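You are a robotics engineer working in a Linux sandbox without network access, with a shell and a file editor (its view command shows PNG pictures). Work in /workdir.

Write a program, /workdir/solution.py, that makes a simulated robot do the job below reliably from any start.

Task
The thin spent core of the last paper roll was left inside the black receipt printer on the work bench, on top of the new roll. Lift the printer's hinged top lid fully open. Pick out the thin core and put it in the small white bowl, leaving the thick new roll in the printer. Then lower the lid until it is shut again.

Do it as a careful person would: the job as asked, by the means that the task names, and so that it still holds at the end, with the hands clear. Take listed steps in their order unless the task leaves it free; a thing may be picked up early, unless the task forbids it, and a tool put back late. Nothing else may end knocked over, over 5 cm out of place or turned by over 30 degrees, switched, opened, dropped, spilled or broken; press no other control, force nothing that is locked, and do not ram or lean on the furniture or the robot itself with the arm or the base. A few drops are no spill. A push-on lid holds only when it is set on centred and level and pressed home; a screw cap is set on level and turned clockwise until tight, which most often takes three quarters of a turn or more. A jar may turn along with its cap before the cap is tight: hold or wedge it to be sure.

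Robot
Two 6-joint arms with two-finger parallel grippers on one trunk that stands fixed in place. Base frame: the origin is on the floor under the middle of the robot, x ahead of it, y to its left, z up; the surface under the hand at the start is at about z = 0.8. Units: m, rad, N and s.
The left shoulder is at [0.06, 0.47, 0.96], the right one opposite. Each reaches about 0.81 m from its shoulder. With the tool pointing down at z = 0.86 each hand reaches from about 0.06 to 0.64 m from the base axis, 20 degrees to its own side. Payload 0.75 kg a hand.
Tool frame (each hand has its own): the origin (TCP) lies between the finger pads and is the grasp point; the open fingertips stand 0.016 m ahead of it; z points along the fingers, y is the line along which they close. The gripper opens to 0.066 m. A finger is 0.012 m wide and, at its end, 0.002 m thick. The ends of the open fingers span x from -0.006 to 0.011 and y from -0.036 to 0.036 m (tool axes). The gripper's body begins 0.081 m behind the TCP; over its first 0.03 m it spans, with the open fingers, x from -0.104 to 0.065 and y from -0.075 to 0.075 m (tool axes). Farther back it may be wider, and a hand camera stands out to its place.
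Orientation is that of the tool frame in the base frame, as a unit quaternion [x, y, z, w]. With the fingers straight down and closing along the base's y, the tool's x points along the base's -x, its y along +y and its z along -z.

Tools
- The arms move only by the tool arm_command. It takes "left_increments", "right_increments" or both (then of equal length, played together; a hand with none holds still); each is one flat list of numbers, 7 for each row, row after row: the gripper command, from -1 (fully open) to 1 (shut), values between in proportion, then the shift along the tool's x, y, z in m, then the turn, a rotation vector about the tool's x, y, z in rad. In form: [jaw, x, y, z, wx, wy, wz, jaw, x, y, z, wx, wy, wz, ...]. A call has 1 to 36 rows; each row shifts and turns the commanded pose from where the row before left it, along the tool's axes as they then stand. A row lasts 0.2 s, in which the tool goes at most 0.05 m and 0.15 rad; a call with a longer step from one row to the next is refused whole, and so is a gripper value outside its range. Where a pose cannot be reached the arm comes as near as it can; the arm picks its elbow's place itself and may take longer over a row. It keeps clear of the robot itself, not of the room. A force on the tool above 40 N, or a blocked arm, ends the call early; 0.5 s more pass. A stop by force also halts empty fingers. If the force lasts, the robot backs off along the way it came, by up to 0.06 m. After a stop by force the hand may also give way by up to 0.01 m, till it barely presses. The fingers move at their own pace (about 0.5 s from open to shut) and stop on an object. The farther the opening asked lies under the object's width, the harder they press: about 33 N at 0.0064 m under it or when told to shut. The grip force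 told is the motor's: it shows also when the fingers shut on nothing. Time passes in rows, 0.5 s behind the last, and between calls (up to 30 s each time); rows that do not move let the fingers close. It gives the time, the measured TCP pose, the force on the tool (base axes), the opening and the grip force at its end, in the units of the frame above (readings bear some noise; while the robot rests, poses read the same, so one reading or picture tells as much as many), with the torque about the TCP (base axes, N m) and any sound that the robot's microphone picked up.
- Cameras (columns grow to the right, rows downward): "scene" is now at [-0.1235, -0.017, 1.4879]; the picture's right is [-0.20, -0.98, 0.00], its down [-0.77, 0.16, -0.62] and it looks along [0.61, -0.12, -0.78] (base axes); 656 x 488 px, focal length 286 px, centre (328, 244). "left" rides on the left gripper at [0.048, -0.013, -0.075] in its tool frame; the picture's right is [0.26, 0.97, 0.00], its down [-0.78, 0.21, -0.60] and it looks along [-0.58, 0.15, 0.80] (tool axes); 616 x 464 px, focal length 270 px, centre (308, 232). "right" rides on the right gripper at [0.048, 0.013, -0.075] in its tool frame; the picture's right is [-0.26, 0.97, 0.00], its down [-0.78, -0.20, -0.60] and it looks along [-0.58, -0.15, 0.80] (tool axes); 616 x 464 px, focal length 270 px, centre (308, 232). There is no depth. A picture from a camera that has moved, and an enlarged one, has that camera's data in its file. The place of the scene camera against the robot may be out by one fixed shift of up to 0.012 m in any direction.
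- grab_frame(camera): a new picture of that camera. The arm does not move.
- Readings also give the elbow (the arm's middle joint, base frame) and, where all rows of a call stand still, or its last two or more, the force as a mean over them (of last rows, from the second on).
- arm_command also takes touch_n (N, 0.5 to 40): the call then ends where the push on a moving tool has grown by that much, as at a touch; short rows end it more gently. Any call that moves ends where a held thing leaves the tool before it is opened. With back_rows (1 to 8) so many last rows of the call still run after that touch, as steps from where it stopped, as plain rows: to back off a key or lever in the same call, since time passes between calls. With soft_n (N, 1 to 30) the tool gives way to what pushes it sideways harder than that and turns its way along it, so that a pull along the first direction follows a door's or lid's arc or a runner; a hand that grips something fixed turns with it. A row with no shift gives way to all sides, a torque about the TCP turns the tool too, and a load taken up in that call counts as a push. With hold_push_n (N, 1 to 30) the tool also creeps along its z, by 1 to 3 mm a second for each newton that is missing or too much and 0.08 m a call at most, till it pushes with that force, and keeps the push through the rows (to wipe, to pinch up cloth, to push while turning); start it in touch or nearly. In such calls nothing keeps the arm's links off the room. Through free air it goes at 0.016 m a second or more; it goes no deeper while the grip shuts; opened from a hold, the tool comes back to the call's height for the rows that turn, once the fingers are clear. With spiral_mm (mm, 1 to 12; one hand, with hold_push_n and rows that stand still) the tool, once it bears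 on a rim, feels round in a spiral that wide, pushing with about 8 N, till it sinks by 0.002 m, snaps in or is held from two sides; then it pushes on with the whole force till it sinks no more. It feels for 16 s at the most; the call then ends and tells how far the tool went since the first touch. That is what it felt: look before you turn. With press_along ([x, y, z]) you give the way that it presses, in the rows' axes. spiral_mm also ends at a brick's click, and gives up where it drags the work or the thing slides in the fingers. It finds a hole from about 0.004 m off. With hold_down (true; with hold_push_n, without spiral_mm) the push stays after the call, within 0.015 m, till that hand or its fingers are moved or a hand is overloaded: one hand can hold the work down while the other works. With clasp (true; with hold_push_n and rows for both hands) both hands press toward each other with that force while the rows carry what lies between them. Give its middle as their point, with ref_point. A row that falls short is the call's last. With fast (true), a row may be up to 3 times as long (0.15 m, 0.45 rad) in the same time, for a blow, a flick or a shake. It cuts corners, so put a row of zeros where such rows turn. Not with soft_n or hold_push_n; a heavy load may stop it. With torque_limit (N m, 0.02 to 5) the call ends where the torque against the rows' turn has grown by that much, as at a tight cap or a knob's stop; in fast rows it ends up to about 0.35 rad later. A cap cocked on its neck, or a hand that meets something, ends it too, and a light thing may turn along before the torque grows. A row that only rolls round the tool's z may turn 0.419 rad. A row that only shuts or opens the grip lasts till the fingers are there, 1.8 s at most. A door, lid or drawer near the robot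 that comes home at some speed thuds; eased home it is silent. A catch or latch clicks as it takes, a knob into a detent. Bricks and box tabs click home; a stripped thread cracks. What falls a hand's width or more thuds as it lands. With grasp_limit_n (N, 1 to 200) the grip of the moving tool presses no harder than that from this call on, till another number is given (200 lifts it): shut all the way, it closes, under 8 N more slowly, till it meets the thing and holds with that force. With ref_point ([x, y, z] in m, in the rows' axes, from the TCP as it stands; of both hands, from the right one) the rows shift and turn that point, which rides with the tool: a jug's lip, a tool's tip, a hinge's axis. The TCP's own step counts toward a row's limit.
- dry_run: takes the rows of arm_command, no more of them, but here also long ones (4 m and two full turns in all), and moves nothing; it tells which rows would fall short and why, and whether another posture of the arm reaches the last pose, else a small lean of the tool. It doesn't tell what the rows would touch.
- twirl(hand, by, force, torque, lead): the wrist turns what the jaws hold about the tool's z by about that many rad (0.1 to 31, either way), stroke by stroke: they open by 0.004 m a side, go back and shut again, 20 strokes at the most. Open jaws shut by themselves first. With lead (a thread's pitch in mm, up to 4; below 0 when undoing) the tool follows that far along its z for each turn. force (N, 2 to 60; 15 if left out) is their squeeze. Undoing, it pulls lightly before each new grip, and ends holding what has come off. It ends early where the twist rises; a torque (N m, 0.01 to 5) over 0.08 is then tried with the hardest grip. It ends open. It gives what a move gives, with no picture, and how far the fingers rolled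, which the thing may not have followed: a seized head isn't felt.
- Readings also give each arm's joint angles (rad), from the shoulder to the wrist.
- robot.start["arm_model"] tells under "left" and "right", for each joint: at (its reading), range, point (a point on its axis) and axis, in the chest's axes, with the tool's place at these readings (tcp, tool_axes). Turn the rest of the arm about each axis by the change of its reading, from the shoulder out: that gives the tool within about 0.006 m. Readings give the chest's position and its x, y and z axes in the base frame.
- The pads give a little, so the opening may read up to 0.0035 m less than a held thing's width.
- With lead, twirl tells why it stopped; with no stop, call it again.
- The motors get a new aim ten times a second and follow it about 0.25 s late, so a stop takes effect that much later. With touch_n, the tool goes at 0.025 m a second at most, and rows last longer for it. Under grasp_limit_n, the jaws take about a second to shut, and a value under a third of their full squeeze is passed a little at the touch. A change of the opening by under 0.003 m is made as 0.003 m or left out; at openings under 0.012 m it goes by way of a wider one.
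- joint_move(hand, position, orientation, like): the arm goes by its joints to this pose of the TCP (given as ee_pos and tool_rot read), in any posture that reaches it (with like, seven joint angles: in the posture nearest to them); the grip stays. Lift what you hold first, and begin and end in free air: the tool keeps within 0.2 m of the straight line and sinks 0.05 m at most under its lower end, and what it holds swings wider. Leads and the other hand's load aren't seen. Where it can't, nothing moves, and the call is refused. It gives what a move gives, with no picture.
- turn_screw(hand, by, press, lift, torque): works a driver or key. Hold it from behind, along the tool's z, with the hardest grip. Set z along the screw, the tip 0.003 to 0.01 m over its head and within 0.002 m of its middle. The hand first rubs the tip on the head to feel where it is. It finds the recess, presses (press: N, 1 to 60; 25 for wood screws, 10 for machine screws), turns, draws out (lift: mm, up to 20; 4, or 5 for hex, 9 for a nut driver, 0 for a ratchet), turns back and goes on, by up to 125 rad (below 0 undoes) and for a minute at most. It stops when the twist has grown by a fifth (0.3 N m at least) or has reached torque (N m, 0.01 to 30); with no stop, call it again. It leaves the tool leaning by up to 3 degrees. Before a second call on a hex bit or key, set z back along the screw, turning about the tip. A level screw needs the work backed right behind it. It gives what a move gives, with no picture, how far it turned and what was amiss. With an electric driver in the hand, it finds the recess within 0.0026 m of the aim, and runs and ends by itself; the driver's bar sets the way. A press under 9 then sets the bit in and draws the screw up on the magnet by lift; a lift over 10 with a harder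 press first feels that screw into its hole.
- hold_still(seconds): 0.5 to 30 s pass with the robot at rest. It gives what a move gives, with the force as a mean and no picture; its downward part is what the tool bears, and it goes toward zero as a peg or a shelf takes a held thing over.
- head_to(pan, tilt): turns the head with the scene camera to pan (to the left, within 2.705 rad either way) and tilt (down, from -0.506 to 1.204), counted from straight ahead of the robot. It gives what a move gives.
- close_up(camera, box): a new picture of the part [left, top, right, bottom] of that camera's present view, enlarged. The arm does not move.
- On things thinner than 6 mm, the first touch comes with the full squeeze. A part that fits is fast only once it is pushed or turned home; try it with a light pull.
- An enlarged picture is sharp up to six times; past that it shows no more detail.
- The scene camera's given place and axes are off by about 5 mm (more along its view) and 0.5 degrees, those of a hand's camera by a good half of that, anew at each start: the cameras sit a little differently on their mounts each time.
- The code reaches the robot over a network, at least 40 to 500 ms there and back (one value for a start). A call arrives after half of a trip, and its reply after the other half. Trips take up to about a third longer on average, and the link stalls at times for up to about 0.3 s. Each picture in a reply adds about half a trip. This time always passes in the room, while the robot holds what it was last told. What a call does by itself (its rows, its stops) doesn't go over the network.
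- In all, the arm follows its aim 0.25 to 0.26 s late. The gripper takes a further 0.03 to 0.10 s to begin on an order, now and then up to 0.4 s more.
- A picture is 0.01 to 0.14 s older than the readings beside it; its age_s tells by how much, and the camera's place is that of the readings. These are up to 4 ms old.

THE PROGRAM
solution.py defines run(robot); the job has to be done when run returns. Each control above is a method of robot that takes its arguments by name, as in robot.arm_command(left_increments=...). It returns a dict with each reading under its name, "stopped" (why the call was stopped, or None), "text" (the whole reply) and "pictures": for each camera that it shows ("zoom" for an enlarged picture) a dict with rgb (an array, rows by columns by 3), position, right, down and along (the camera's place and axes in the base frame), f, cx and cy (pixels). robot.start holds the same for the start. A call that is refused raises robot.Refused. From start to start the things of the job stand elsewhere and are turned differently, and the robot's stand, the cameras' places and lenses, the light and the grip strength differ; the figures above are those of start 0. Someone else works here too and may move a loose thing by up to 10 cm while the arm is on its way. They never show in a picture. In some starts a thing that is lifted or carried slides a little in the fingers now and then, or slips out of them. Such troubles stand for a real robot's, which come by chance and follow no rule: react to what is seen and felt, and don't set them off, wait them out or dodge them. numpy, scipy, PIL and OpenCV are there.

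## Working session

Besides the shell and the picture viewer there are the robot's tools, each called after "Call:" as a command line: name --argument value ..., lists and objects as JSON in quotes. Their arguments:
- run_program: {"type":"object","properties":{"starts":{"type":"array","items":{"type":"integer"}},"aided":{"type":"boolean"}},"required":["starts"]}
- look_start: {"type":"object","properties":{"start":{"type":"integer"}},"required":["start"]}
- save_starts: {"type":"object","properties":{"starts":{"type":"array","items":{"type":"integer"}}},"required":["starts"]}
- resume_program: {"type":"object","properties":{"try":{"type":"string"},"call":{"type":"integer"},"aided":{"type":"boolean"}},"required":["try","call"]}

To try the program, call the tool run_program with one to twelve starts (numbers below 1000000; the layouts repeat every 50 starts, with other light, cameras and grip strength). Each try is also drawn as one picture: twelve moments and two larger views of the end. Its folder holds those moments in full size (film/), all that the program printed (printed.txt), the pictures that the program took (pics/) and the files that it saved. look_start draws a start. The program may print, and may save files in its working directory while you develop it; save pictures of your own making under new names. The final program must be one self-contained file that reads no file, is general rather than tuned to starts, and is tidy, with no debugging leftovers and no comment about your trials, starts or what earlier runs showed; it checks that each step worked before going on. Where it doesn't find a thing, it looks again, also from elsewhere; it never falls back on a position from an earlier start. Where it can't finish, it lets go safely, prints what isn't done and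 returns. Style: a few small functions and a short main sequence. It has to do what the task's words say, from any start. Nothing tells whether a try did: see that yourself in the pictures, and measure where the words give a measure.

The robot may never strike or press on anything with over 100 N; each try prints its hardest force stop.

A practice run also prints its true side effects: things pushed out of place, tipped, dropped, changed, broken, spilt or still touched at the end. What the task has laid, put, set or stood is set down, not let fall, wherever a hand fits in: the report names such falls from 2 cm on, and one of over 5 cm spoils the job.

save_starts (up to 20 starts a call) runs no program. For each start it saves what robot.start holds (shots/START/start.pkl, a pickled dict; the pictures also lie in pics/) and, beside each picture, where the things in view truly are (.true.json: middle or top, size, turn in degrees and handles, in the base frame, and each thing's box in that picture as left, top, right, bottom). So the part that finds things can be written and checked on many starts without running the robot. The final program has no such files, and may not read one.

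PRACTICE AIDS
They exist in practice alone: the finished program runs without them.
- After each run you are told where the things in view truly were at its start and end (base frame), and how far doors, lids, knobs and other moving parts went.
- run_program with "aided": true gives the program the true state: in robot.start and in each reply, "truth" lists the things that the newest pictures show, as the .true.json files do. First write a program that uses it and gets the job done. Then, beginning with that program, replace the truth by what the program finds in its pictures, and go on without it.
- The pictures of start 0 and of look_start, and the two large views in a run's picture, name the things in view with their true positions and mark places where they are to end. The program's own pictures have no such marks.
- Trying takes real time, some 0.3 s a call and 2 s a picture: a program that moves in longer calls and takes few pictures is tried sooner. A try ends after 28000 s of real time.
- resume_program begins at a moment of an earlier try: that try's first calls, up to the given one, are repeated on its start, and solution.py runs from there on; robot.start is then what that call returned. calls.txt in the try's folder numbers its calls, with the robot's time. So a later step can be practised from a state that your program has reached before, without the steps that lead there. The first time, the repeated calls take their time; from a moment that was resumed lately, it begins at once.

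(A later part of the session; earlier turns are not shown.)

View /workdir/v/a.png

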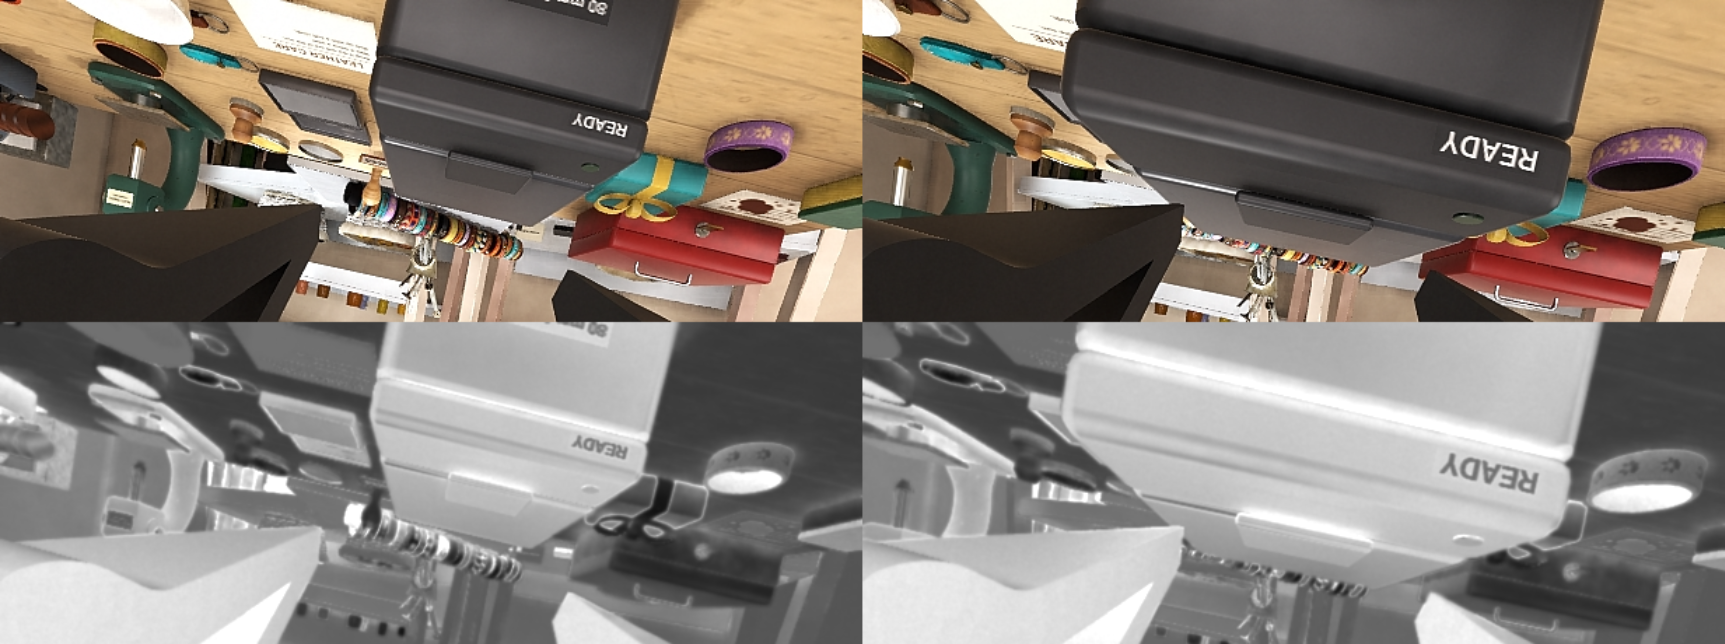

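```bash
cd /workdir && wc -l main.py && cat mk.sh && ls
```

```text
672 main.py
cd /workdir
if [ -z "$1" ]; then cp main.py solution.py; else cat main.py "$@" > solution.py; fi
python3 -m py_compile solution.py
__pycache__
an1.py
an2.py
an3.py
an4.py
an5.py
cal_bowl.py
dev.py
e1.py
fits.sh
kin.py
last.sh
lg.sh
lib.py
main.py
main_v1.py
main_v2.py
main_v3.py
mk.sh
mont.py
pics
runs
shots
sm.sh
solution.py
start0
t_59.py
t_9.py
t_bar.py
t_cap.py
t_grasp.py
t_held.py
t_held2.py
t_held3.py
t_held4.py
t_ho.py
t_share.py
truth.py
util.py
v
vis.py
w.py
```

```bash
cd /workdir && sed -n 1,420p main.py
```

```text
"""Opens the receipt printer, puts the spent roll core in the white bowl and shuts the lid."""
from itertools import product

import cv2
import numpy as np
from scipy.ndimage import map_coordinates
from scipy.spatial.transform import Rotation

BENCH = 0.8
OPEN = np.radians(95)
HINGE = np.array([0.095, 0, 0.102])
TAB = np.array([-0.054, 0, 0.1265])
TAB_WIDTH = 0.05
CORE_RADIUS = 0.011
CORE_WIDTH = 2 * CORE_RADIUS
FINGERTIP = np.array([0.004, 0, 0.013])
FULL_GAP = 0.066
MATCH = {"black": 0.5, "white": 0.65, "any": 0.68}
UP = np.array([0, 0, 1.0])
RANDOM = np.random.default_rng(0)
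inv = np.linalg.inv


class Trouble(Exception):
    """A step did not work."""


def pose(place=(0, 0, 0), turn=(0, 0, 0)):
    """A 4 x 4 transform from a position and a rotation vector or matrix."""
    T = np.eye(4)
    T[:3, :3] = turn if np.ndim(turn) == 2 else Rotation.from_rotvec(turn).as_matrix()
    T[:3, 3] = place
    return T


def moved(T, points):
    return np.asarray(points) @ T[:3, :3].T + T[:3, 3]


def turn_of(T):
    return Rotation.from_matrix(T[:3, :3]).as_rotvec()


def between(A, B, step):
    """Evenly spaced poses after A up to B, at most step (m) and 4 * step (rad) apart."""
    D = inv(A) @ B
    n = int(max(np.linalg.norm(D[:3, 3]) / step, np.linalg.norm(turn_of(D)) / step / 4)) + 1
    return [A @ pose(D[:3, 3] * k / n, turn_of(D) * k / n) for k in range(1, n + 1)]


def pointing(pitch):
    """The tool's orientation with the fingers along +x, pitched down by so many degrees."""
    return pose(turn=(0, np.radians(90 + pitch), 0))


def heading(angle):
    return pose(turn=(0, 0, angle))


def shifted(T, x):
    return pose(x[:3]) @ T @ heading(x[3])


def block(low, high, radius, upright=False):
    """Hull points of a box with rounded edges (upright: only the vertical ones)."""
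    arc = np.radians([0, 30, 60, 90])
    corner = np.array([[np.cos(a) * np.cos(b), np.sin(a) * np.cos(b), 1 if upright else np.sin(b)]
                       for a in arc for b in ([0] if upright else arc)])
    middle, half = np.add(low, high) / 2, np.subtract(high, low) / 2
    return np.vstack([middle + (half + radius * (corner - 1)) * (i, j, k)
                      for i in (-1, 1) for j in (-1, 1) for k in (-1, 1)])


def circle(radius, z, n=32):
    a = np.linspace(0, 2 * np.pi, n, endpoint=False)
    return np.c_[radius * np.cos(a), radius * np.sin(a), np.full(n, z)]


def lid_turn(angle):
    return pose(HINGE, (0, angle, 0)) @ pose(-HINGE)


BODY = [block((-0.095, -0.07, 0.004), (0.095, 0.07, 0.1), 0.012, upright=True),
        block((-0.094, -0.069, 0.1), (-0.048, 0.069, 0.122), 0.005)]
LID = [block((-0.045, -0.0697, 0.102), (0.094, 0.0697, 0.122), 0.005),
       block((-0.062, -0.025, 0.124), (-0.022, 0.025, 0.129), 0.001)]
BOWL = np.vstack([circle(r, z) for r, z in ((0.0548, 0.04), (0.0553, 0.037), (0.0505, 0.022), (0.043, 0.01), (0.027, 0))])
BOWL_FLOOR = ((0.022, 0.04, 0.0465, 0.051), (0.011, 0.019, 0.028, 0.047))
FLAT = ((0,), (-0.002,))
CORE = np.vstack([circle(CORE_RADIUS, z) for z in (-0.04, 0.04)])[:, [2, 0, 1]]


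def printer_shape(T, angle):
    return [moved(T, p) for p in BODY] + [moved(T @ lid_turn(angle), p) for p in LID]


def core_shape(T):
    """The core, and the mouth of its bore at the -x end."""
    return [moved(T, CORE), moved(T, circle(0.006, -0.04)[:, [2, 0, 1]])]


def finger_shape(gap):
    """Both fingers' tapered ends, then their roots, in the tool's frame."""
    def section(z, xs, ys):
        return [(x, gap / 2 + y, z) for x in xs for y in ys]
    waist = section(-0.024, (-0.015, 0.0164), (0.0038, 0.02))
    end = np.array(section(0.016, (-0.001, 0.0085), (0, 0.002)) + waist)
    root = np.array(section(-0.07, (-0.035, 0.025), (0.004, 0.04)) + waist)
    return [end, end * (1, -1, 1), root, root * (1, -1, 1)]


HAND = np.vstack([finger_shape(0.05)[2], finger_shape(0.05)[3],
                  list(product(np.linspace(-0.104, 0.065, 10), np.linspace(-0.075, 0.075, 9), (-0.081, -0.11, -0.14)))])


class Picture:
    def __init__(self, data):
        self.camera = pose(data["position"], np.c_[data["right"], data["down"], data["along"]])
        self.focus, self.centre = data["f"], np.array([data["cx"], data["cy"]])
        rgb = cv2.GaussianBlur(data["rgb"].astype(np.float32), (0, 0), 0.7)
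        high, low = rgb.max(2), rgb.min(2)
        self.size = np.array(high.shape[::-1])
        colour = (high - low) / (high + 20)
        black, white = -np.log(high + 10) - 2 * colour, 1.5 * (np.log(low + 30) - colour)
        self.tones = {"black": [black], "white": [white], "any": [black, white, -white]}

    def project(self, points):
        p = moved(inv(self.camera), points)
        return self.centre + self.focus * p[..., :2] / np.maximum(p[..., 2:], 0.005)

    def sample(self, tone, pixels):
        at = [pixels[..., 1], pixels[..., 0]]
        return np.array([map_coordinates(layer, at, order=1, mode="nearest") for layer in self.tones[tone]])

    def mask(self, parts):
        mask = np.zeros(self.size[::-1], np.uint8)
        for part in parts:
            hull = cv2.convexHull(np.int32(self.project(part).clip(-8000, 8000) * 16))
            cv2.fillConvexPoly(mask, hull, 1, shift=4)
        return mask

    def outline(self, parts, hidden):
        """Samples of the visible outline: two point indices, the blend between them, the outward normal.
        A flat part is a mark on the surface of the others, which do not cover it."""
        masks = self.mask(parts), cv2.dilate(self.mask(hidden), np.ones((11, 11), np.uint8))
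        found, first = [], 0
        for part in parts:
            covered = masks[1] if np.linalg.matrix_rank(part - part[0], 1e-6) < 3 else masks[0] | masks[1]
            px = self.project(part)
            a = cv2.convexHull(np.float32(px), returnPoints=False)[:, 0]
            b = np.roll(a, -1)
            length = np.linalg.norm(px[b] - px[a], axis=1) + 1e-9
            run = np.r_[0, np.cumsum(length)]
            s = np.arange(0, run[-1], 4)
            k = np.searchsorted(run, s, "right") - 1
            blend, side = ((s - run[k]) / length[k])[:, None], (px[b] - px[a])[k]
            normal = side[:, ::-1] * (1, -1) / length[k, None]
            at = px[a[k]] + blend * side
            u, v = np.int32((at + 3 * normal).clip(0, self.size - 1) + 0.5).T
            keep = (at > 4).all(1) & (at < self.size - 5).all(1) & (covered[v, u] == 0)
            found.append([column[keep] for column in (a[k] + first, b[k] + first, blend, normal)])
            first += len(part)
        return [np.concatenate(column) for column in zip(*found)]

    def edges(self, tone, at, normal, reach):
        """Offsets and strengths of the four strongest falls of the tone along each normal."""
        s = np.arange(-reach - 2, reach + 2.1, 0.5)
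        line = self.sample(tone, at[:, None] + s[:, None] * normal[:, None])
        fall, s = (line[..., :-7] - line[..., 7:]).max(0), s[:-7] + 1.75
        before, peak, after = fall[:, :-2], fall[:, 1:-1], fall[:, 2:]
        offset = s[1:-1] + 0.25 * (before - after) / np.minimum(before + after - 2 * peak, -1e-6)
        strength = np.maximum(peak, 0) * ((peak >= before) & (peak > after))
        best = np.argsort(-strength, 1)[:, :4]
        return np.take_along_axis(offset, best, 1), np.tanh(np.take_along_axis(strength, best, 1) / 0.4) ** 2

    def settle(self, tone, shape, z, hidden, reach):
        """Improves z, in units of its spread, until shape(z) lies on edges; also gives the share that does."""
        for window, spread, fine in ((reach, 1, 3), (reach * 0.6, 0.6, 1.5), (reach * 0.3, 0.3, 1), (5, 0, 0.8)):
            a, b, blend, normal = self.outline(shape(z), hidden)
            if len(a) < 12:
                return z, 0.0
            points = [self.project(np.vstack(shape(z + e))) for e in np.eye(len(z) + 1, len(z), -1) / 100]
            at, *nudged = [p[a] + blend * (p[b] - p[a]) for p in points]
            J = 100 * ((np.array(nudged) - at) * normal).sum(2)
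            offset, strength = self.edges(tone, at, normal, window)
            tries = spread * np.vstack([0 * z, RANDOM.standard_normal((30, len(z)))])
            for scale in np.geomspace(max(window / 6, fine), fine, 9):
                miss = offset - (tries @ J)[..., None]
                weight = strength / (1 + (miss / scale / 2) ** 2) ** 2
                miss, weight = np.take_along_axis(miss, weight.argmax(2)[..., None], 2), weight.max(2)
                JW = J * weight[:, None] / (3 * scale) ** 2
                tries += np.linalg.solve(JW @ J.T + np.eye(len(z)), JW @ miss - (z + tries)[..., None])[..., 0]
            step = tries[(weight.mean(1) - 0.004 * ((z + tries) ** 2).sum(1)).argmax()]
            z = z + step
        return z, (strength / (1 + ((offset - (step @ J)[:, None]) / 5) ** 2) ** 2).max(1).mean()

    def fit(self, tone, shape, sigma, hidden=(), reach=60, starts=3):
        """The x near 0 (spread: sigma) that lays shape(x) on the picture's edges, and the share that matches."""
        fits = []
        for z in np.vstack([np.zeros(len(sigma)), RANDOM.standard_normal((starts - 1, len(sigma)))]):
            fits.append(self.settle(tone, lambda z: shape(z * sigma), z, hidden, reach))
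            if fits[-1][1] > 0.85:
                break
        z, share = max(fits, key=lambda fit: fit[1] - 0.004 * fit[0] @ fit[0])
        return z * sigma, share

    def search(self, tone, inside, around, places, yaws, hidden=()):
        """Up to three distinct poses at which the inside points stand out most from those around."""
        px = self.project(places)
        u, v = np.int32(px.clip(0, self.size - 1)).T
        seen, scores = (px > 4).all(1) & (px < self.size - 5).all(1) & (self.mask(hidden)[v, u] == 0), []
        for yaw in yaws:
            inner, outer = (self.sample(tone, self.project(places[:, None] + moved(heading(yaw), p)))[0]
                            for p in (inside, around))
            scores.append(np.percentile(inner, 25, axis=1) - np.percentile(outer, 70, axis=1).clip(np.median(outer)))
        score, yaw, found = np.max(scores, 0) * seen, np.take(yaws, np.argmax(scores, 0)), []
        while len(found) < 3 and score.max() > 0.2:
            k = score.argmax()
            found.append(pose(places[k], (0, 0, yaw[k])))
            score[np.linalg.norm(places - places[k], axis=1) < 0.07] = 0
        return found

    def search_bar(self, places, length, beside, hidden=()):
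        """Poses of white bars: bright for this length either way, darker that far beside."""
        axis = np.linspace(-length, length, 7)[:, None] * (1, 0, 0)
        around = np.vstack([axis + (0, beside, 0), axis - (0, beside, 0)])
        return self.search("white", axis, around, places, np.radians(range(0, 180, 12)), hidden)


def grid(xs, ys, z, step):
    return np.array([(x, y, z) for x in np.arange(*xs, step) for y in np.arange(*ys, step)])


def work_area(z, step):
    return grid((0.15, 0.7), (-0.55, 0.55), z, step)


class Head:
    """The scene camera. Its frame, lifted so that the bench lies at BENCH, is the world frame."""

    def __init__(self, robot):
        self.robot, self.lift, self.wide = robot, 0.0, None

    def picture(self, data):
        picture = Picture(data)
        picture.camera[2, 3] += self.lift
        return picture

    def zoom(self, parts):
        px = self.wide.project(np.vstack(parts))
        middle, half = (px.min(0) + px.max(0)) / 2, np.maximum(np.ptp(px, axis=0) / 2 + 14, 45)
        box = np.r_[np.maximum(middle - half, 0), np.minimum(middle + half, self.wide.size)]
        return self.picture(self.robot.close_up(camera="scene", box=[int(v) for v in box])["pictures"]["zoom"])

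    def views(self):
        """New pictures, first from where the head is and then from elsewhere."""
        for pan in (None, 0.45, -0.45, 0):
            if pan is not None:
                self.robot.head_to(pan=pan, tilt=0.85)
            self.wide = self.picture(self.robot.grab_frame(camera="scene")["pictures"]["scene"])
            yield self.wide

    def find_printer(self):
        """The printer's pose and its lid's angle."""
        inside = np.vstack([grid((-0.09, 0.09), (-0.06, 0.07), 0.122, 0.03),
                            [(-0.095, y, z) for y in (-0.05, 0, 0.05) for z in (0.02, 0.05, 0.08)]])
        around = np.array([(x, y, 0.122) for x in (-0.08, -0.03, 0.02, 0.07) for y in (-0.11, 0.11)]
                          + [(-0.12, y, 0) for y in (-0.06, -0.02, 0.02, 0.06)])
        for view in self.views():
            for T in view.search("black", inside, around, work_area(BENCH, 0.012), np.radians(range(-30, 31, 15))):
                picture = self.zoom(printer_shape(T, 0) + printer_shape(T, OPEN))
                fits = [(*picture.fit("black", lambda x: printer_shape(shifted(T, x), angle + x[4]),
                                      (0.015, 0.015, 0.008, 0.15, 0.15 if angle else 0.004), reach=40), angle)
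                        for angle in np.radians([0, 60, 88])]
                x, share, angle = max(fits, key=lambda fit: fit[1] + 0.1 * (fit[2] > 0))
                if share > MATCH["black"]:
                    self.lift -= x[2]
                    return pose(-x[2] * UP) @ shifted(T, x), angle + x[4]
        raise Trouble("the printer is not in sight")

    def find_white(self, points, sigma, guesses):
        """The pose of a white thing with this hull, or None; guesses(view) lists where it may be."""
        for view in self.views():
            for T in guesses(view):
                x, share = self.zoom([moved(T, points)]).fit("white", lambda x: [moved(shifted(T, x), points)], sigma)
                if share > MATCH["white"]:
                    return shifted(T, x)
        return None

    def find_bowl(self):
        inside, around = np.vstack([circle(0.042, 0.04, 12), circle(0.02, 0.04, 6)]), circle(0.072, 0.035, 16)
        bowl = self.find_white(BOWL, (0.01, 0.01, 0.001, 0.001),
                               lambda view: view.search("white", inside, around, work_area(BENCH, 0.008), [0]))
        if bowl is None:
            raise Trouble("the bowl is not in sight")
        return bowl

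    def find_core(self, places, hidden=()):
        return self.find_white(CORE, (0.01, 0.01, 0.003, 0.2), lambda view: view.search_bar(places, 0.032, 0.022, hidden))

    def sees_core_in(self, bowl):
        places = moved(bowl, grid((-0.016, 0.017), (-0.016, 0.017), 0.027, 0.004))
        return bool(self.zoom([moved(bowl, BOWL)]).search_bar(places, 0.024, 0.016))


class Arm:
    """One arm, moved in the world frame: its readings are corrected by what its own camera sees."""

    def __init__(self, robot, side):
        self.robot, self.side, start = robot, side, robot.start
        self.model = {key: np.array(value, float) for key, value in start["arm_model"][side].items()}
        self.chest = pose(start["chest position"], np.transpose(start["chest axes"]))
        self.read(start)
        self.sign = 1 if side == "left" else -1
        self.command, self.gap, self.held, self.resting = self.reading, FULL_GAP, None, False
        self.mount = inv(self.reading) @ Picture(start["pictures"][side]).camera
        self.shift, self.twist = np.zeros(3), np.eye(4)
        self.lag = np.array([[-0.002, -0.024, 0, -0.01, -0.004, -0.006, -0.003], [0.002, 0.01, 0, 0.005, 0.002, 0.004, 0.003]])
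        self.way = np.zeros(7, int)

    def read(self, reply):
        self.reading = pose(reply[self.side + "_ee_pos"], Rotation.from_quat(reply[self.side + "_tool_rot"]).as_matrix())
        self.width = reply[self.side + "_gripper_width"]
        self.joints = self.solve(self.reading, reply[self.side + "_joint angles"])

    @property
    def tool(self):
        return pose(self.shift) @ self.reading @ self.twist

    def as_read(self, T):
        return pose(-self.shift) @ T @ self.twist.T

    def forward(self, joints):
        """The tool's pose at these joint angles, and its Jacobian."""
        m, T, axes, points = self.model, self.chest, [], []
        turns = Rotation.from_rotvec(m["axis"] * (joints - m["at"])[:, None]).as_matrix()
        for axis, point, R in zip(m["axis"], m["point"], turns):
            axes.append(T[:3, :3] @ axis)
            points.append(moved(T, point))
            T = T @ pose(point - R @ point, R)
        T = T @ pose(m["tcp"], Rotation.from_matrix(m["tool_axes"].T).as_matrix())
        return T, np.c_[np.cross(axes, T[:3, 3] - points), axes].T

    def solve(self, T, joints):
        """The joint angles near the given ones that come nearest to the pose T (as read)."""
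        joints = np.array(joints, float)
        for _ in range(40):
            now, J = self.forward(joints)
            error = np.r_[T[:3, 3] - now[:3, 3], turn_of(T @ inv(now))]
            if np.abs(error).max() < 5e-5:
                break
            change = J.T @ np.linalg.solve(J @ J.T + 1e-4 * np.eye(6), error)
            joints = np.clip(joints + change / max(1, np.abs(change).max() / 0.3), *self.model["range"].T)
        return joints

    def reaches(self, *poses):
        """Whether all poses are within easy reach: elbow and wrist bent, no joint at its end."""
        joints = np.array([0.8, 0.4, 0, 1.2, 0, 1.0, 0])
        for T in map(self.as_read, poses):
            joints = self.solve(T, joints)
            if (np.abs(self.forward(joints)[0] - T).max() > 0.002 or joints[3] < 0.55 or joints[5] < 0.25
                    or np.abs(joints[4::2]).max() > 2.6):
                return False
        return True

    def play(self, rows, **options):
        """Sends rows of increments; False if the robot stopped them."""
        for first in range(0, len(rows), 36):
            flat = [float(v) for row in rows[first:first + 36] for v in (1 - 2 * self.gap / FULL_GAP, *row)]
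            reply = self.robot.arm_command(**{self.side + "_increments": flat}, **options)
            self.read(reply)
            if reply["stopped"]:
                self.command = self.reading
                return False
        return True

    def follow(self, poses, step=0.025, free=True):
        """Moves through the poses. Each joint is aimed ahead by its friction's lag, which free moves measure."""
        rows, here, joints, turned_at, self.resting = [], self.reading, self.joints, self.joints, False
        for target in map(self.as_read, poses):
            for here in between(here, target, step):
                joints = self.solve(here, joints)
                moving = np.abs(joints - turned_at) > 0.002
                self.way = np.where(moving, joints > turned_at, self.way)
                turned_at = np.where(moving, joints, turned_at)
                aim = joints + self.lag[self.way, range(7)]
                for T in between(self.command, self.forward(aim)[0], 0.036):
                    D, self.command = inv(self.command) @ T, T
                    rows.append([*D[:3, 3], *turn_of(D)])
        done = self.play(rows + [[0] * 6])
        if done and free:
            self.lag[self.way, range(7)] = np.clip(aim - self.joints, -0.06, 0.04)
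        return done

    def go(self, *poses, step=0.025, within=0.01):
        """Moves through free air and corrects until the tool rests near the last pose."""
        for _ in range(4):
            if not self.follow(poses, step):
                raise Trouble(f"the {self.side} arm was stopped on its way")
            if np.linalg.norm(self.tool[:3, 3] - poses[-1][:3, 3]) < within:
                return
            poses, step = poses[-1:], 0.005

    def grip(self, gap, force=200):
        self.gap = gap
        self.play([[0] * 6] * 2, grasp_limit_n=force)

    def holds(self, width):
        return self.gap == 0 and self.play([[0] * 6]) and abs(self.width - width) < 0.004

    def check(self, width, name):
        if not self.holds(width):
            raise Trouble(f"the {name} is not in the {self.side} hand")

    def picture(self):
        """A new picture of the hand's camera, in the tool's frame."""
        picture = Picture(self.robot.grab_frame(camera=self.side)["pictures"][self.side])
        picture.camera = self.mount
        return picture
```

```bash
cd /workdir && sed -n 420,680p main.py; echo -------; cat dev.py; cat sm.sh lg.sh
```

```text
    def find_fingers(self):
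        """Corrects the camera's place on the hand by where it sees the fingertips."""
        fingers = finger_shape(self.width)
        x, share = self.picture().fit("black", lambda x: [f + x for f in fingers[:2]], [0.003] * 3, fingers[2:], 30)
        if share > MATCH["black"]:
            self.mount = pose(-x) @ self.mount

    def find_held(self):
        """Measures anew how the core lies in the fingers."""
        def placed(x):
            return pose(x[:3]) @ self.held @ pose(turn=(0, *x[3:]))
        self.check(CORE_WIDTH, "core")
        x, share = self.picture().fit("any", lambda x: core_shape(placed(x)), (0.006, 0.0015, 0.006, 0.15, 0.06),
                                      finger_shape(self.width), 100, 10)
        if share > MATCH["any"]:
            self.held = placed(x)

    def sight(self, name, tone, parts, doubt, hidden=()):
        """Corrects the tool's pose by a picture of a thing whose place is known."""
        def shape(x):
            return [moved(inv(pose(x[:3]) @ self.tool @ pose(turn=x[3:])), p) for p in parts]
        sigma = [doubt] * 3 + [4 * doubt] * 3
        x, share = self.picture().fit(tone, shape, sigma, finger_shape(self.width) + list(hidden), 30 + 4000 * doubt,
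                                      int(1200 * doubt))
        if share < MATCH[tone]:
            raise Trouble(f"the {self.side} hand does not see the {name} where it was")
        self.shift, self.twist = self.shift + x[:3], self.twist @ pose(turn=x[3:])

    def travel(self, T, height=0.9):
        """Goes to T by rising, moving level at this height at least, and sinking."""
        height = max(height, self.tool[2, 3], T[2, 3])
        self.go(*[pose((height - P[2, 3]) * UP) @ P for P in (self.tool, T)], T)

    def park(self):
        """Lets go, rises clear and goes to the side."""
        if self.resting and self.gap == FULL_GAP:
            return
        if self.gap < FULL_GAP:
            self.grip(FULL_GAP)
        risen = pose(max(0.05 * (self.tool[2, 3] < 1.12), 1.03 - self.tool[2, 3]) * UP) @ self.tool
        back = pose((max(-0.08, min(0, 0.3 - risen[0, 3])), 0, 0)) @ risen
        self.follow([risen, back], step=0.02, free=False)
        self.go(pose((0.3, 0.44 * self.sign, 1.1)) @ heading(-0.1 * self.sign) @ pointing(80), step=0.035, within=0.05)
        self.resting, self.shift, self.twist = True, np.zeros(3), np.eye(4)
        self.find_fingers()


def is_clear(T, printer, angle, bowl, room=0.006):
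    """Whether the open hand at T keeps off the bench, the printer and the bowl."""
    hand = moved(T, HAND)
    for frame, points in ((printer, np.vstack(BODY)), (printer @ lid_turn(angle), LID[0]), (bowl, BOWL)):
        local = moved(inv(frame), hand)
        if ((local > points.min(0) - room) & (local < points.max(0) + room)).all(1).any():
            return False
    return hand[:, 2].min() > BENCH + 0.008


def approach(grasp):
    """The way to a grasp: high over the stand-off, then the stand-off."""
    stand_off = pose(0.02 * UP - 0.05 * grasp[:3, 2] * (1, 1, 0)) @ grasp @ pose((0, 0, -0.06))
    return [pose(max(0, 0.97 - stand_off[2, 3]) * UP) @ stand_off, stand_off]


def core_grasp(arm, core, scene):
    """The core's pose with its -x end toward the hand and a tool pose that takes it across its axis, or None."""
    leans = (0, 20, -20, 35, -35) if core[2, 3] < BENCH + 0.06 else (0,)
    for lean, pitch, skew, core in product(leans, (55, 70, 85, 45), (0, 8, -8), (core, core @ heading(np.pi))):
        spot = core @ pose((-0.008, 0, 0.002), np.radians([lean + skew / 2, 0, 0.8 * skew]))
        T = spot @ pointing(pitch) @ pose((-0.004, 0, -0.005))
        way = [T, pose(0.04 * UP) @ T, *approach(T)]
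        if all(is_clear(P, *scene) for P in way) and arm.reaches(*way):
            return core, T
    return None


def take_core(arm, core, grasp):
    arm.gap = 0.05
    arm.go(*approach(grasp))
    arm.sight("core", "any", core_shape(core), 0.012)
    for back, doubt in ((0.035, 0.005), (0.005, 0.003)):
        arm.go(pose(0.012 * UP) @ grasp @ pose((0, 0, -back)), step=0.01, within=0.003)
        arm.sight("core", "any", core_shape(core), doubt)
    arm.gap = 0.042
    arm.follow([grasp], step=0.004, free=False)
    arm.grip(0, 12)
    seen = inv(arm.tool) @ core
    arm.held = pose(seen[:3, 3] * (1, 0, 1), (0, -np.arctan2(seen[2, 0], seen[0, 0]), 0))
    arm.check(CORE_WIDTH, "core")
    arm.go(pose(0.045 * UP) @ grasp, step=0.008, within=0.015)
    arm.find_held()


def laying_pose(arm, place, floor, scene, headings=(90, 65, 115, 40)):
    """A tool pose that holds the core just over a place; floor gives heights by distance from it."""
    level = np.degrees(np.arccos(abs(arm.held[2, 0])))
    for tilt, across in product((0, 10, -10, 20, -20), headings):
        T = heading(-arm.sign * np.radians(across)) @ pointing(np.clip(level, 52, 85) + tilt)
        T = pose(-(T @ arm.held)[:3, 3]) @ T
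        points = moved(T, np.vstack([moved(arm.held, CORE), *finger_shape(0.03)[:2]]))
        T = pose(place + UP * np.max(np.interp(np.hypot(*points.T[:2]), *floor) - points[:, 2])) @ T
        if is_clear(pose(0.015 * UP) @ T, *scene) and arm.reaches(T, pose(0.08 * UP) @ T):
            return T
    raise Trouble(f"the {arm.side} hand cannot get the core to {place.round(2)}")


def lay_core(arm, T):
    arm.go(pose(0.03 * UP) @ T, step=0.012, within=0.003)
    arm.check(CORE_WIDTH, "core")
    arm.follow([T], step=0.005, free=False)
    arm.grip(0.032)
    arm.go(pose(0.06 * UP) @ T, step=0.01, within=0.03)


def lay_in_bowl(arm, scene):
    bowl = scene[2]
    T = laying_pose(arm, bowl[:3, 3], BOWL_FLOOR, scene)
    for height, back, doubt in ((0.06, 0.07, 0.01), (0.035, 0, 0.005)):
        arm.travel(pose(height * UP - back * T[:3, 2] * (1, 1, 0)) @ T)
        arm.find_held()
        arm.sight("bowl", "white", [moved(bowl, BOWL)], doubt, [moved(arm.held, CORE)])
        T = laying_pose(arm, bowl[:3, 3], BOWL_FLOOR, scene)
    lay_core(arm, T)


def hand_over_pose(left, right, scene):
    """Where the left hand can lay the core on the bare bench for the right hand, best square to its edge."""
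    printer, _, bowl = scene
    spots = grid((printer[0, 3] - 0.2, printer[0, 3] - 0.03), (-0.16, 0.17), BENCH, 0.02)
    spots = sorted(spots, key=lambda p: np.hypot(p[0] - printer[0, 3] + 0.11, p[1]))
    for across, spot in product((0, 90), spots):
        poses = [pose(spot + 0.025 * UP) @ heading(-arm.sign * np.radians(across)) @ pointing(55) for arm in (left, right)]
        if (np.linalg.norm(spot - bowl[:3, 3]) > 0.115 and all(is_clear(T, *scene, room=0.015) for T in poses)
                and left.reaches(poses[0]) and right.reaches(pose((0.015, 0.015, 0)) @ poses[1])):
            return laying_pose(left, spot, FLAT, scene, [across])
    raise Trouble("there is no room on the bench to pass the core on")


def tab_pose(printer, angle):
    return printer @ pose(moved(lid_turn(angle), TAB)) @ pointing(35) @ pose(-FINGERTIP)


def pinch_tab(arm, printer, angle):
    raised, back = np.sin(angle), -printer[:3, 0]
    target = pose(-0.003 * raised * back) @ tab_pose(printer, angle)
    for distance, height, doubt in ((0.11 + 0.05 * raised, 0.06 - 0.08 * raised, 0.012), (0.035 + 0.03 * raised, 0.03 - 0.02 * raised, 0.004)):
        arm.go(pose(distance * back + height * UP) @ target, within=0.005)
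        arm.sight("printer", "black", printer_shape(printer, angle), doubt)
    arm.go(pose(0.02 * back + 0.028 * UP) @ target, pose(0.012 * UP) @ target, step=0.008, within=0.002)
    arm.follow([pose(-0.003 * (1 - raised) * UP) @ target], step=0.004, free=False)
    arm.grip(0, 20)


def swing_lid(arm, printer, start, end):
    for part in np.array_split(np.linspace(start, end, 40), 4):
        arm.check(TAB_WIDTH, "lid's tab")
        arm.follow([tab_pose(printer, a) for a in part], step=0.012, free=False)


class Job:
    """The steps of the job. Each looks first, and returns True if its work is done; else it acts."""

    def __init__(self, robot):
        self.head, self.left, self.right = Head(robot), Arm(robot, "left"), Arm(robot, "right")
        self.refused = robot.Refused
        self.printer = self.angle = self.bowl = None

    @property
    def scene(self):
        return self.printer, self.angle, self.bowl

    def attempt(self, step):
        for _ in range(7):
            try:
                self.make_way()
                if step():
                    return True
            except (Trouble, self.refused) as trouble:
                print("Trying again:", trouble)
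        return False

    def waiting_pose(self):
        place = np.array([self.printer[0, 3] - 0.08, max(self.bowl[1, 3] - 0.22, -0.5), BENCH])
        return laying_pose(self.right, place, FLAT, self.scene)

    def make_way(self):
        """Takes both hands out of the head's view; the right one keeps the core, low over the bench."""
        left, right = self.left, self.right
        if left.holds(CORE_WIDTH):
            T = hand_over_pose(left, right, self.scene)
            left.travel(pose(0.05 * UP) @ T)
            lay_core(left, T)
        left.park()
        if right.holds(CORE_WIDTH) and not right.resting:
            right.travel(pose(0.035 * UP) @ self.waiting_pose())
            right.resting = True
        if not right.holds(CORE_WIDTH):
            right.park()

    def let_go(self):
        """Lays down a core that is still held and takes the hands clear."""
        if self.right.holds(CORE_WIDTH):
            lay_core(self.right, self.waiting_pose())
        self.right.park()
        return True

    def fetch(self, core):
        for arm in (self.right, self.left):
            plan = core_grasp(arm, core, self.scene)
            if plan:
                return take_core(arm, *plan)
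        raise Trouble("neither hand can get at the core")

    def move_lid(self, goal, beyond):
        if abs(self.angle - goal) < np.radians(4):
            return True
        pinch_tab(self.left, self.printer, self.angle)
        swing_lid(self.left, self.printer, self.angle, goal + beyond)

    def open_lid(self):
        """A core that lies on the lid would fall off it, so it is taken up first."""
        self.printer, self.angle = self.head.find_printer()
        if self.angle < 0.2 and not self.right.holds(CORE_WIDTH):
            self.bowl = self.head.find_bowl()
            core = self.head.find_core(moved(self.printer, grid((-0.095, 0.1), (-0.07, 0.075), 0.137, 0.005)))
            if core is not None:
                return self.fetch(core)
        return self.move_lid(OPEN, 0.05)

    def core_to_bowl(self):
        arm, self.bowl = self.right, self.head.find_bowl()
        if arm.holds(CORE_WIDTH):
            return lay_in_bowl(arm, self.scene)
        if self.head.sees_core_in(self.bowl):
            return True
        self.printer, self.angle = self.head.find_printer()
        bench = grid(self.printer[0, 3] + (-0.25, 0.2), (-0.55, 0.55), BENCH + CORE_RADIUS, 0.006)
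        core = self.head.find_core(bench, printer_shape(self.printer, self.angle) + [moved(self.bowl, BOWL)])
        if core is None:
            raise Trouble("the core is not in sight")
        self.fetch(core)

    def shut_lid(self):
        self.printer, self.angle = self.head.find_printer()
        return self.move_lid(0, -0.015)


def run(robot):
    job = Job(robot)
    steps = {"open the lid": job.open_lid, "put the core in the bowl": job.core_to_bowl,
             "shut the lid": job.shut_lid, "take the hands clear": job.let_go}
    undone = [name for name, step in steps.items() if not job.attempt(step)]
    print("Not done: " + ", ".join(undone) if undone else "Done: the core is in the bowl and the lid is shut.")
-------

# ---------------- development wrapper ----------------
np.set_printoptions(precision=4,suppress=True,linewidth=170)
import sys as _sys, pickle as _pk, traceback as _tb
_n=[0]; _T={}; _log=open('dev.txt','w')
def _p(*a): print(*a,file=_log,flush=True)
_init=Picture.__init__
def _init2(self,data): _init(self,data); self.rgb=data['rgb']
Picture.__init__=_init2
_fit=Picture.fit
def _fit2(self,tone,shape,sigma,hidden=(),*aa,**kk):
    x,q=_fit(self,tone,shape,sigma,hidden,*aa,**kk); _n[0]+=1
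    who=_sys._getframe(1).f_code.co_name+'<'+_sys._getframe(2).f_code.co_name
    _p(f'  FIT {_n[0]} {who} {tone} share {q:.2f} x',(x*1000).round(1))
    im=(255*(self.rgb[:,:,::-1]/255.)**.75).astype(np.uint8).copy()
    for ps,c in ((shape(0*x),(0,0,255)),(hidden,(255,0,0)),(shape(x),(0,255,0))):
        for p in ps: cv2.polylines(im,[cv2.convexHull(np.int32(self.project(p).clip(-8000,8000)*16))],True,c,1,cv2.LINE_AA,4)
    cv2.putText(im,f'{_n[0]} {who} {q:.2f}',(3,30),0,.6,(0,255,255),2)
    cv2.imwrite(f'fit{_n[0]:02d}.jpg',im)
    _pk.dump(dict(rgb=cv2.imencode('.png',self.rgb)[1],camera=self.camera,f=self.focus,c=self.centre,tone=tone,parts=shape(x),parts0=shape(0*x),hidden=list(hidden),who=who,q=q),open(f'fit{_n[0]:02d}.pkl','wb'))
    return x,q
Picture.fit=_fit2
_follow=Arm.follow
def _follow2(self,poses,*a,**k):
    r=_follow(self,poses,*a,**k); f=_sys._getframe(1)
    while f.f_code.co_name in('go','travel'): f=f.f_back
    _p(f'{self.side[0]} {f.f_code.co_name[:12]:12s} t{_T["r"]["t"]:.0f} to',poses[-1][:3,3].round(3),'err',((self.tool-poses[-1])[:3,3]*1000).round(1),'rot',np.degrees(turn_of(self.tool@inv(poses[-1]))).round(1),'w',self.width,'F',np.round(_T['r'][self.side+'_force']),'q',self.joints[[1,3,4,5]].round(2))
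    if WATCH and f.f_code.co_name in WATCH: self.picture()
    return r
Arm.follow=_follow2
WATCH=[]
class _Robot:
    def __init__(s,r): s._r=r; s.start=r.start; s.Refused=r.Refused
    def __getattr__(s,name):
        def call(**k):
            r=getattr(s._r,name)(**k)
            if 't' in r: _T['r']=r
            if r['stopped']: _p('STOPPED',r['stopped'])
            if 'grasp_limit_n' in k: _p('   grip',[(r[h+'_gripper_width'],r[h+'_finger_force']) for h in('left','right')])
            for l in r['text'].split('\n'):
                if any(w in l for w in('sound','heard','thud','click','short')): _p('   TEXT',l)
            for t in r.get('truth',[]):
                if t['name'] in('spent roll core','small bowl','receipt printer','receipt printer paper lid','till roll'):
                    v=(t['centre'],t.get('yaw'),t.get('tilt')) if 'now' not in t else t['now']
                    if _T.get(t['name'])!=v: _T[t['name']]=v; _p('      TRUE',t['name'][-10:],v)
            return r
        return call
def _wrap(cls,name):
    f=getattr(cls,name)
    def g(*a,**k):
        r=f(*a,**k); T=r[0] if isinstance(r,tuple) else r
        _p('  ',name,None if T is None else (T[:3,3],np.degrees(turn_of(T)[2]).round(1)),np.degrees(r[1]).round(1) if isinstance(r,tuple) else '')
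        return r
    setattr(cls,name,g)
for _m in ['find_printer','find_bowl','find_core']: _wrap(Head,_m)
_grip=Arm.grip
def _grip2(self,*a):
    t=self.tool; _grip(self,*a); _p('   moved in grip',((self.tool-t)[:3,3]*1000).round(1))
Arm.grip=_grip2
_ti=Trouble.__init__
def _ti2(self,*a): _p('TROUBLE',*a); _ti(self,*a)
Trouble.__init__=_ti2
_run=run
def run(robot):
    try: _run(_Robot(robot))
    except Exception: _p(_tb.format_exc()); print(_tb.format_exc()[-300:])
# sm.sh runprefix : short summary of each try
for d in /workdir/runs/$1*; do r=$(basename $d); echo "== $r: $(tail -1 $d/printed.txt | cut -c1-60)"; bash /workdir/lg.sh $r 'TROUB|STOP|TEXT|Traceback|Error' | grep -v "heard: click" | uniq -c | head -12
grep "FIT" $d/dev.txt | grep -v "find_printer<" | awk '{k=$3; sub(/find_white</,"",k); if(!(k in m)||$6<m[k])m[k]=$6}END{for(k in m)printf "%s %s; ",k,m[k]; print ""}'; done
# lg.sh rundir [regex to keep]
grep -v "find_fingers\|find_printer<\|moved in grip\|^. park\|till roll" /workdir/runs/$1/dev.txt | sed 's/np.float64//; s/array//; s/ q \[.*//; s/  */ /g' | awk '/TRUE roll core/{c=$0;next}{if(c&&/FIT|grip|TROUB/){print c;c=""};print}' | grep -E "${2:-.}" | cut -c1-170
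```

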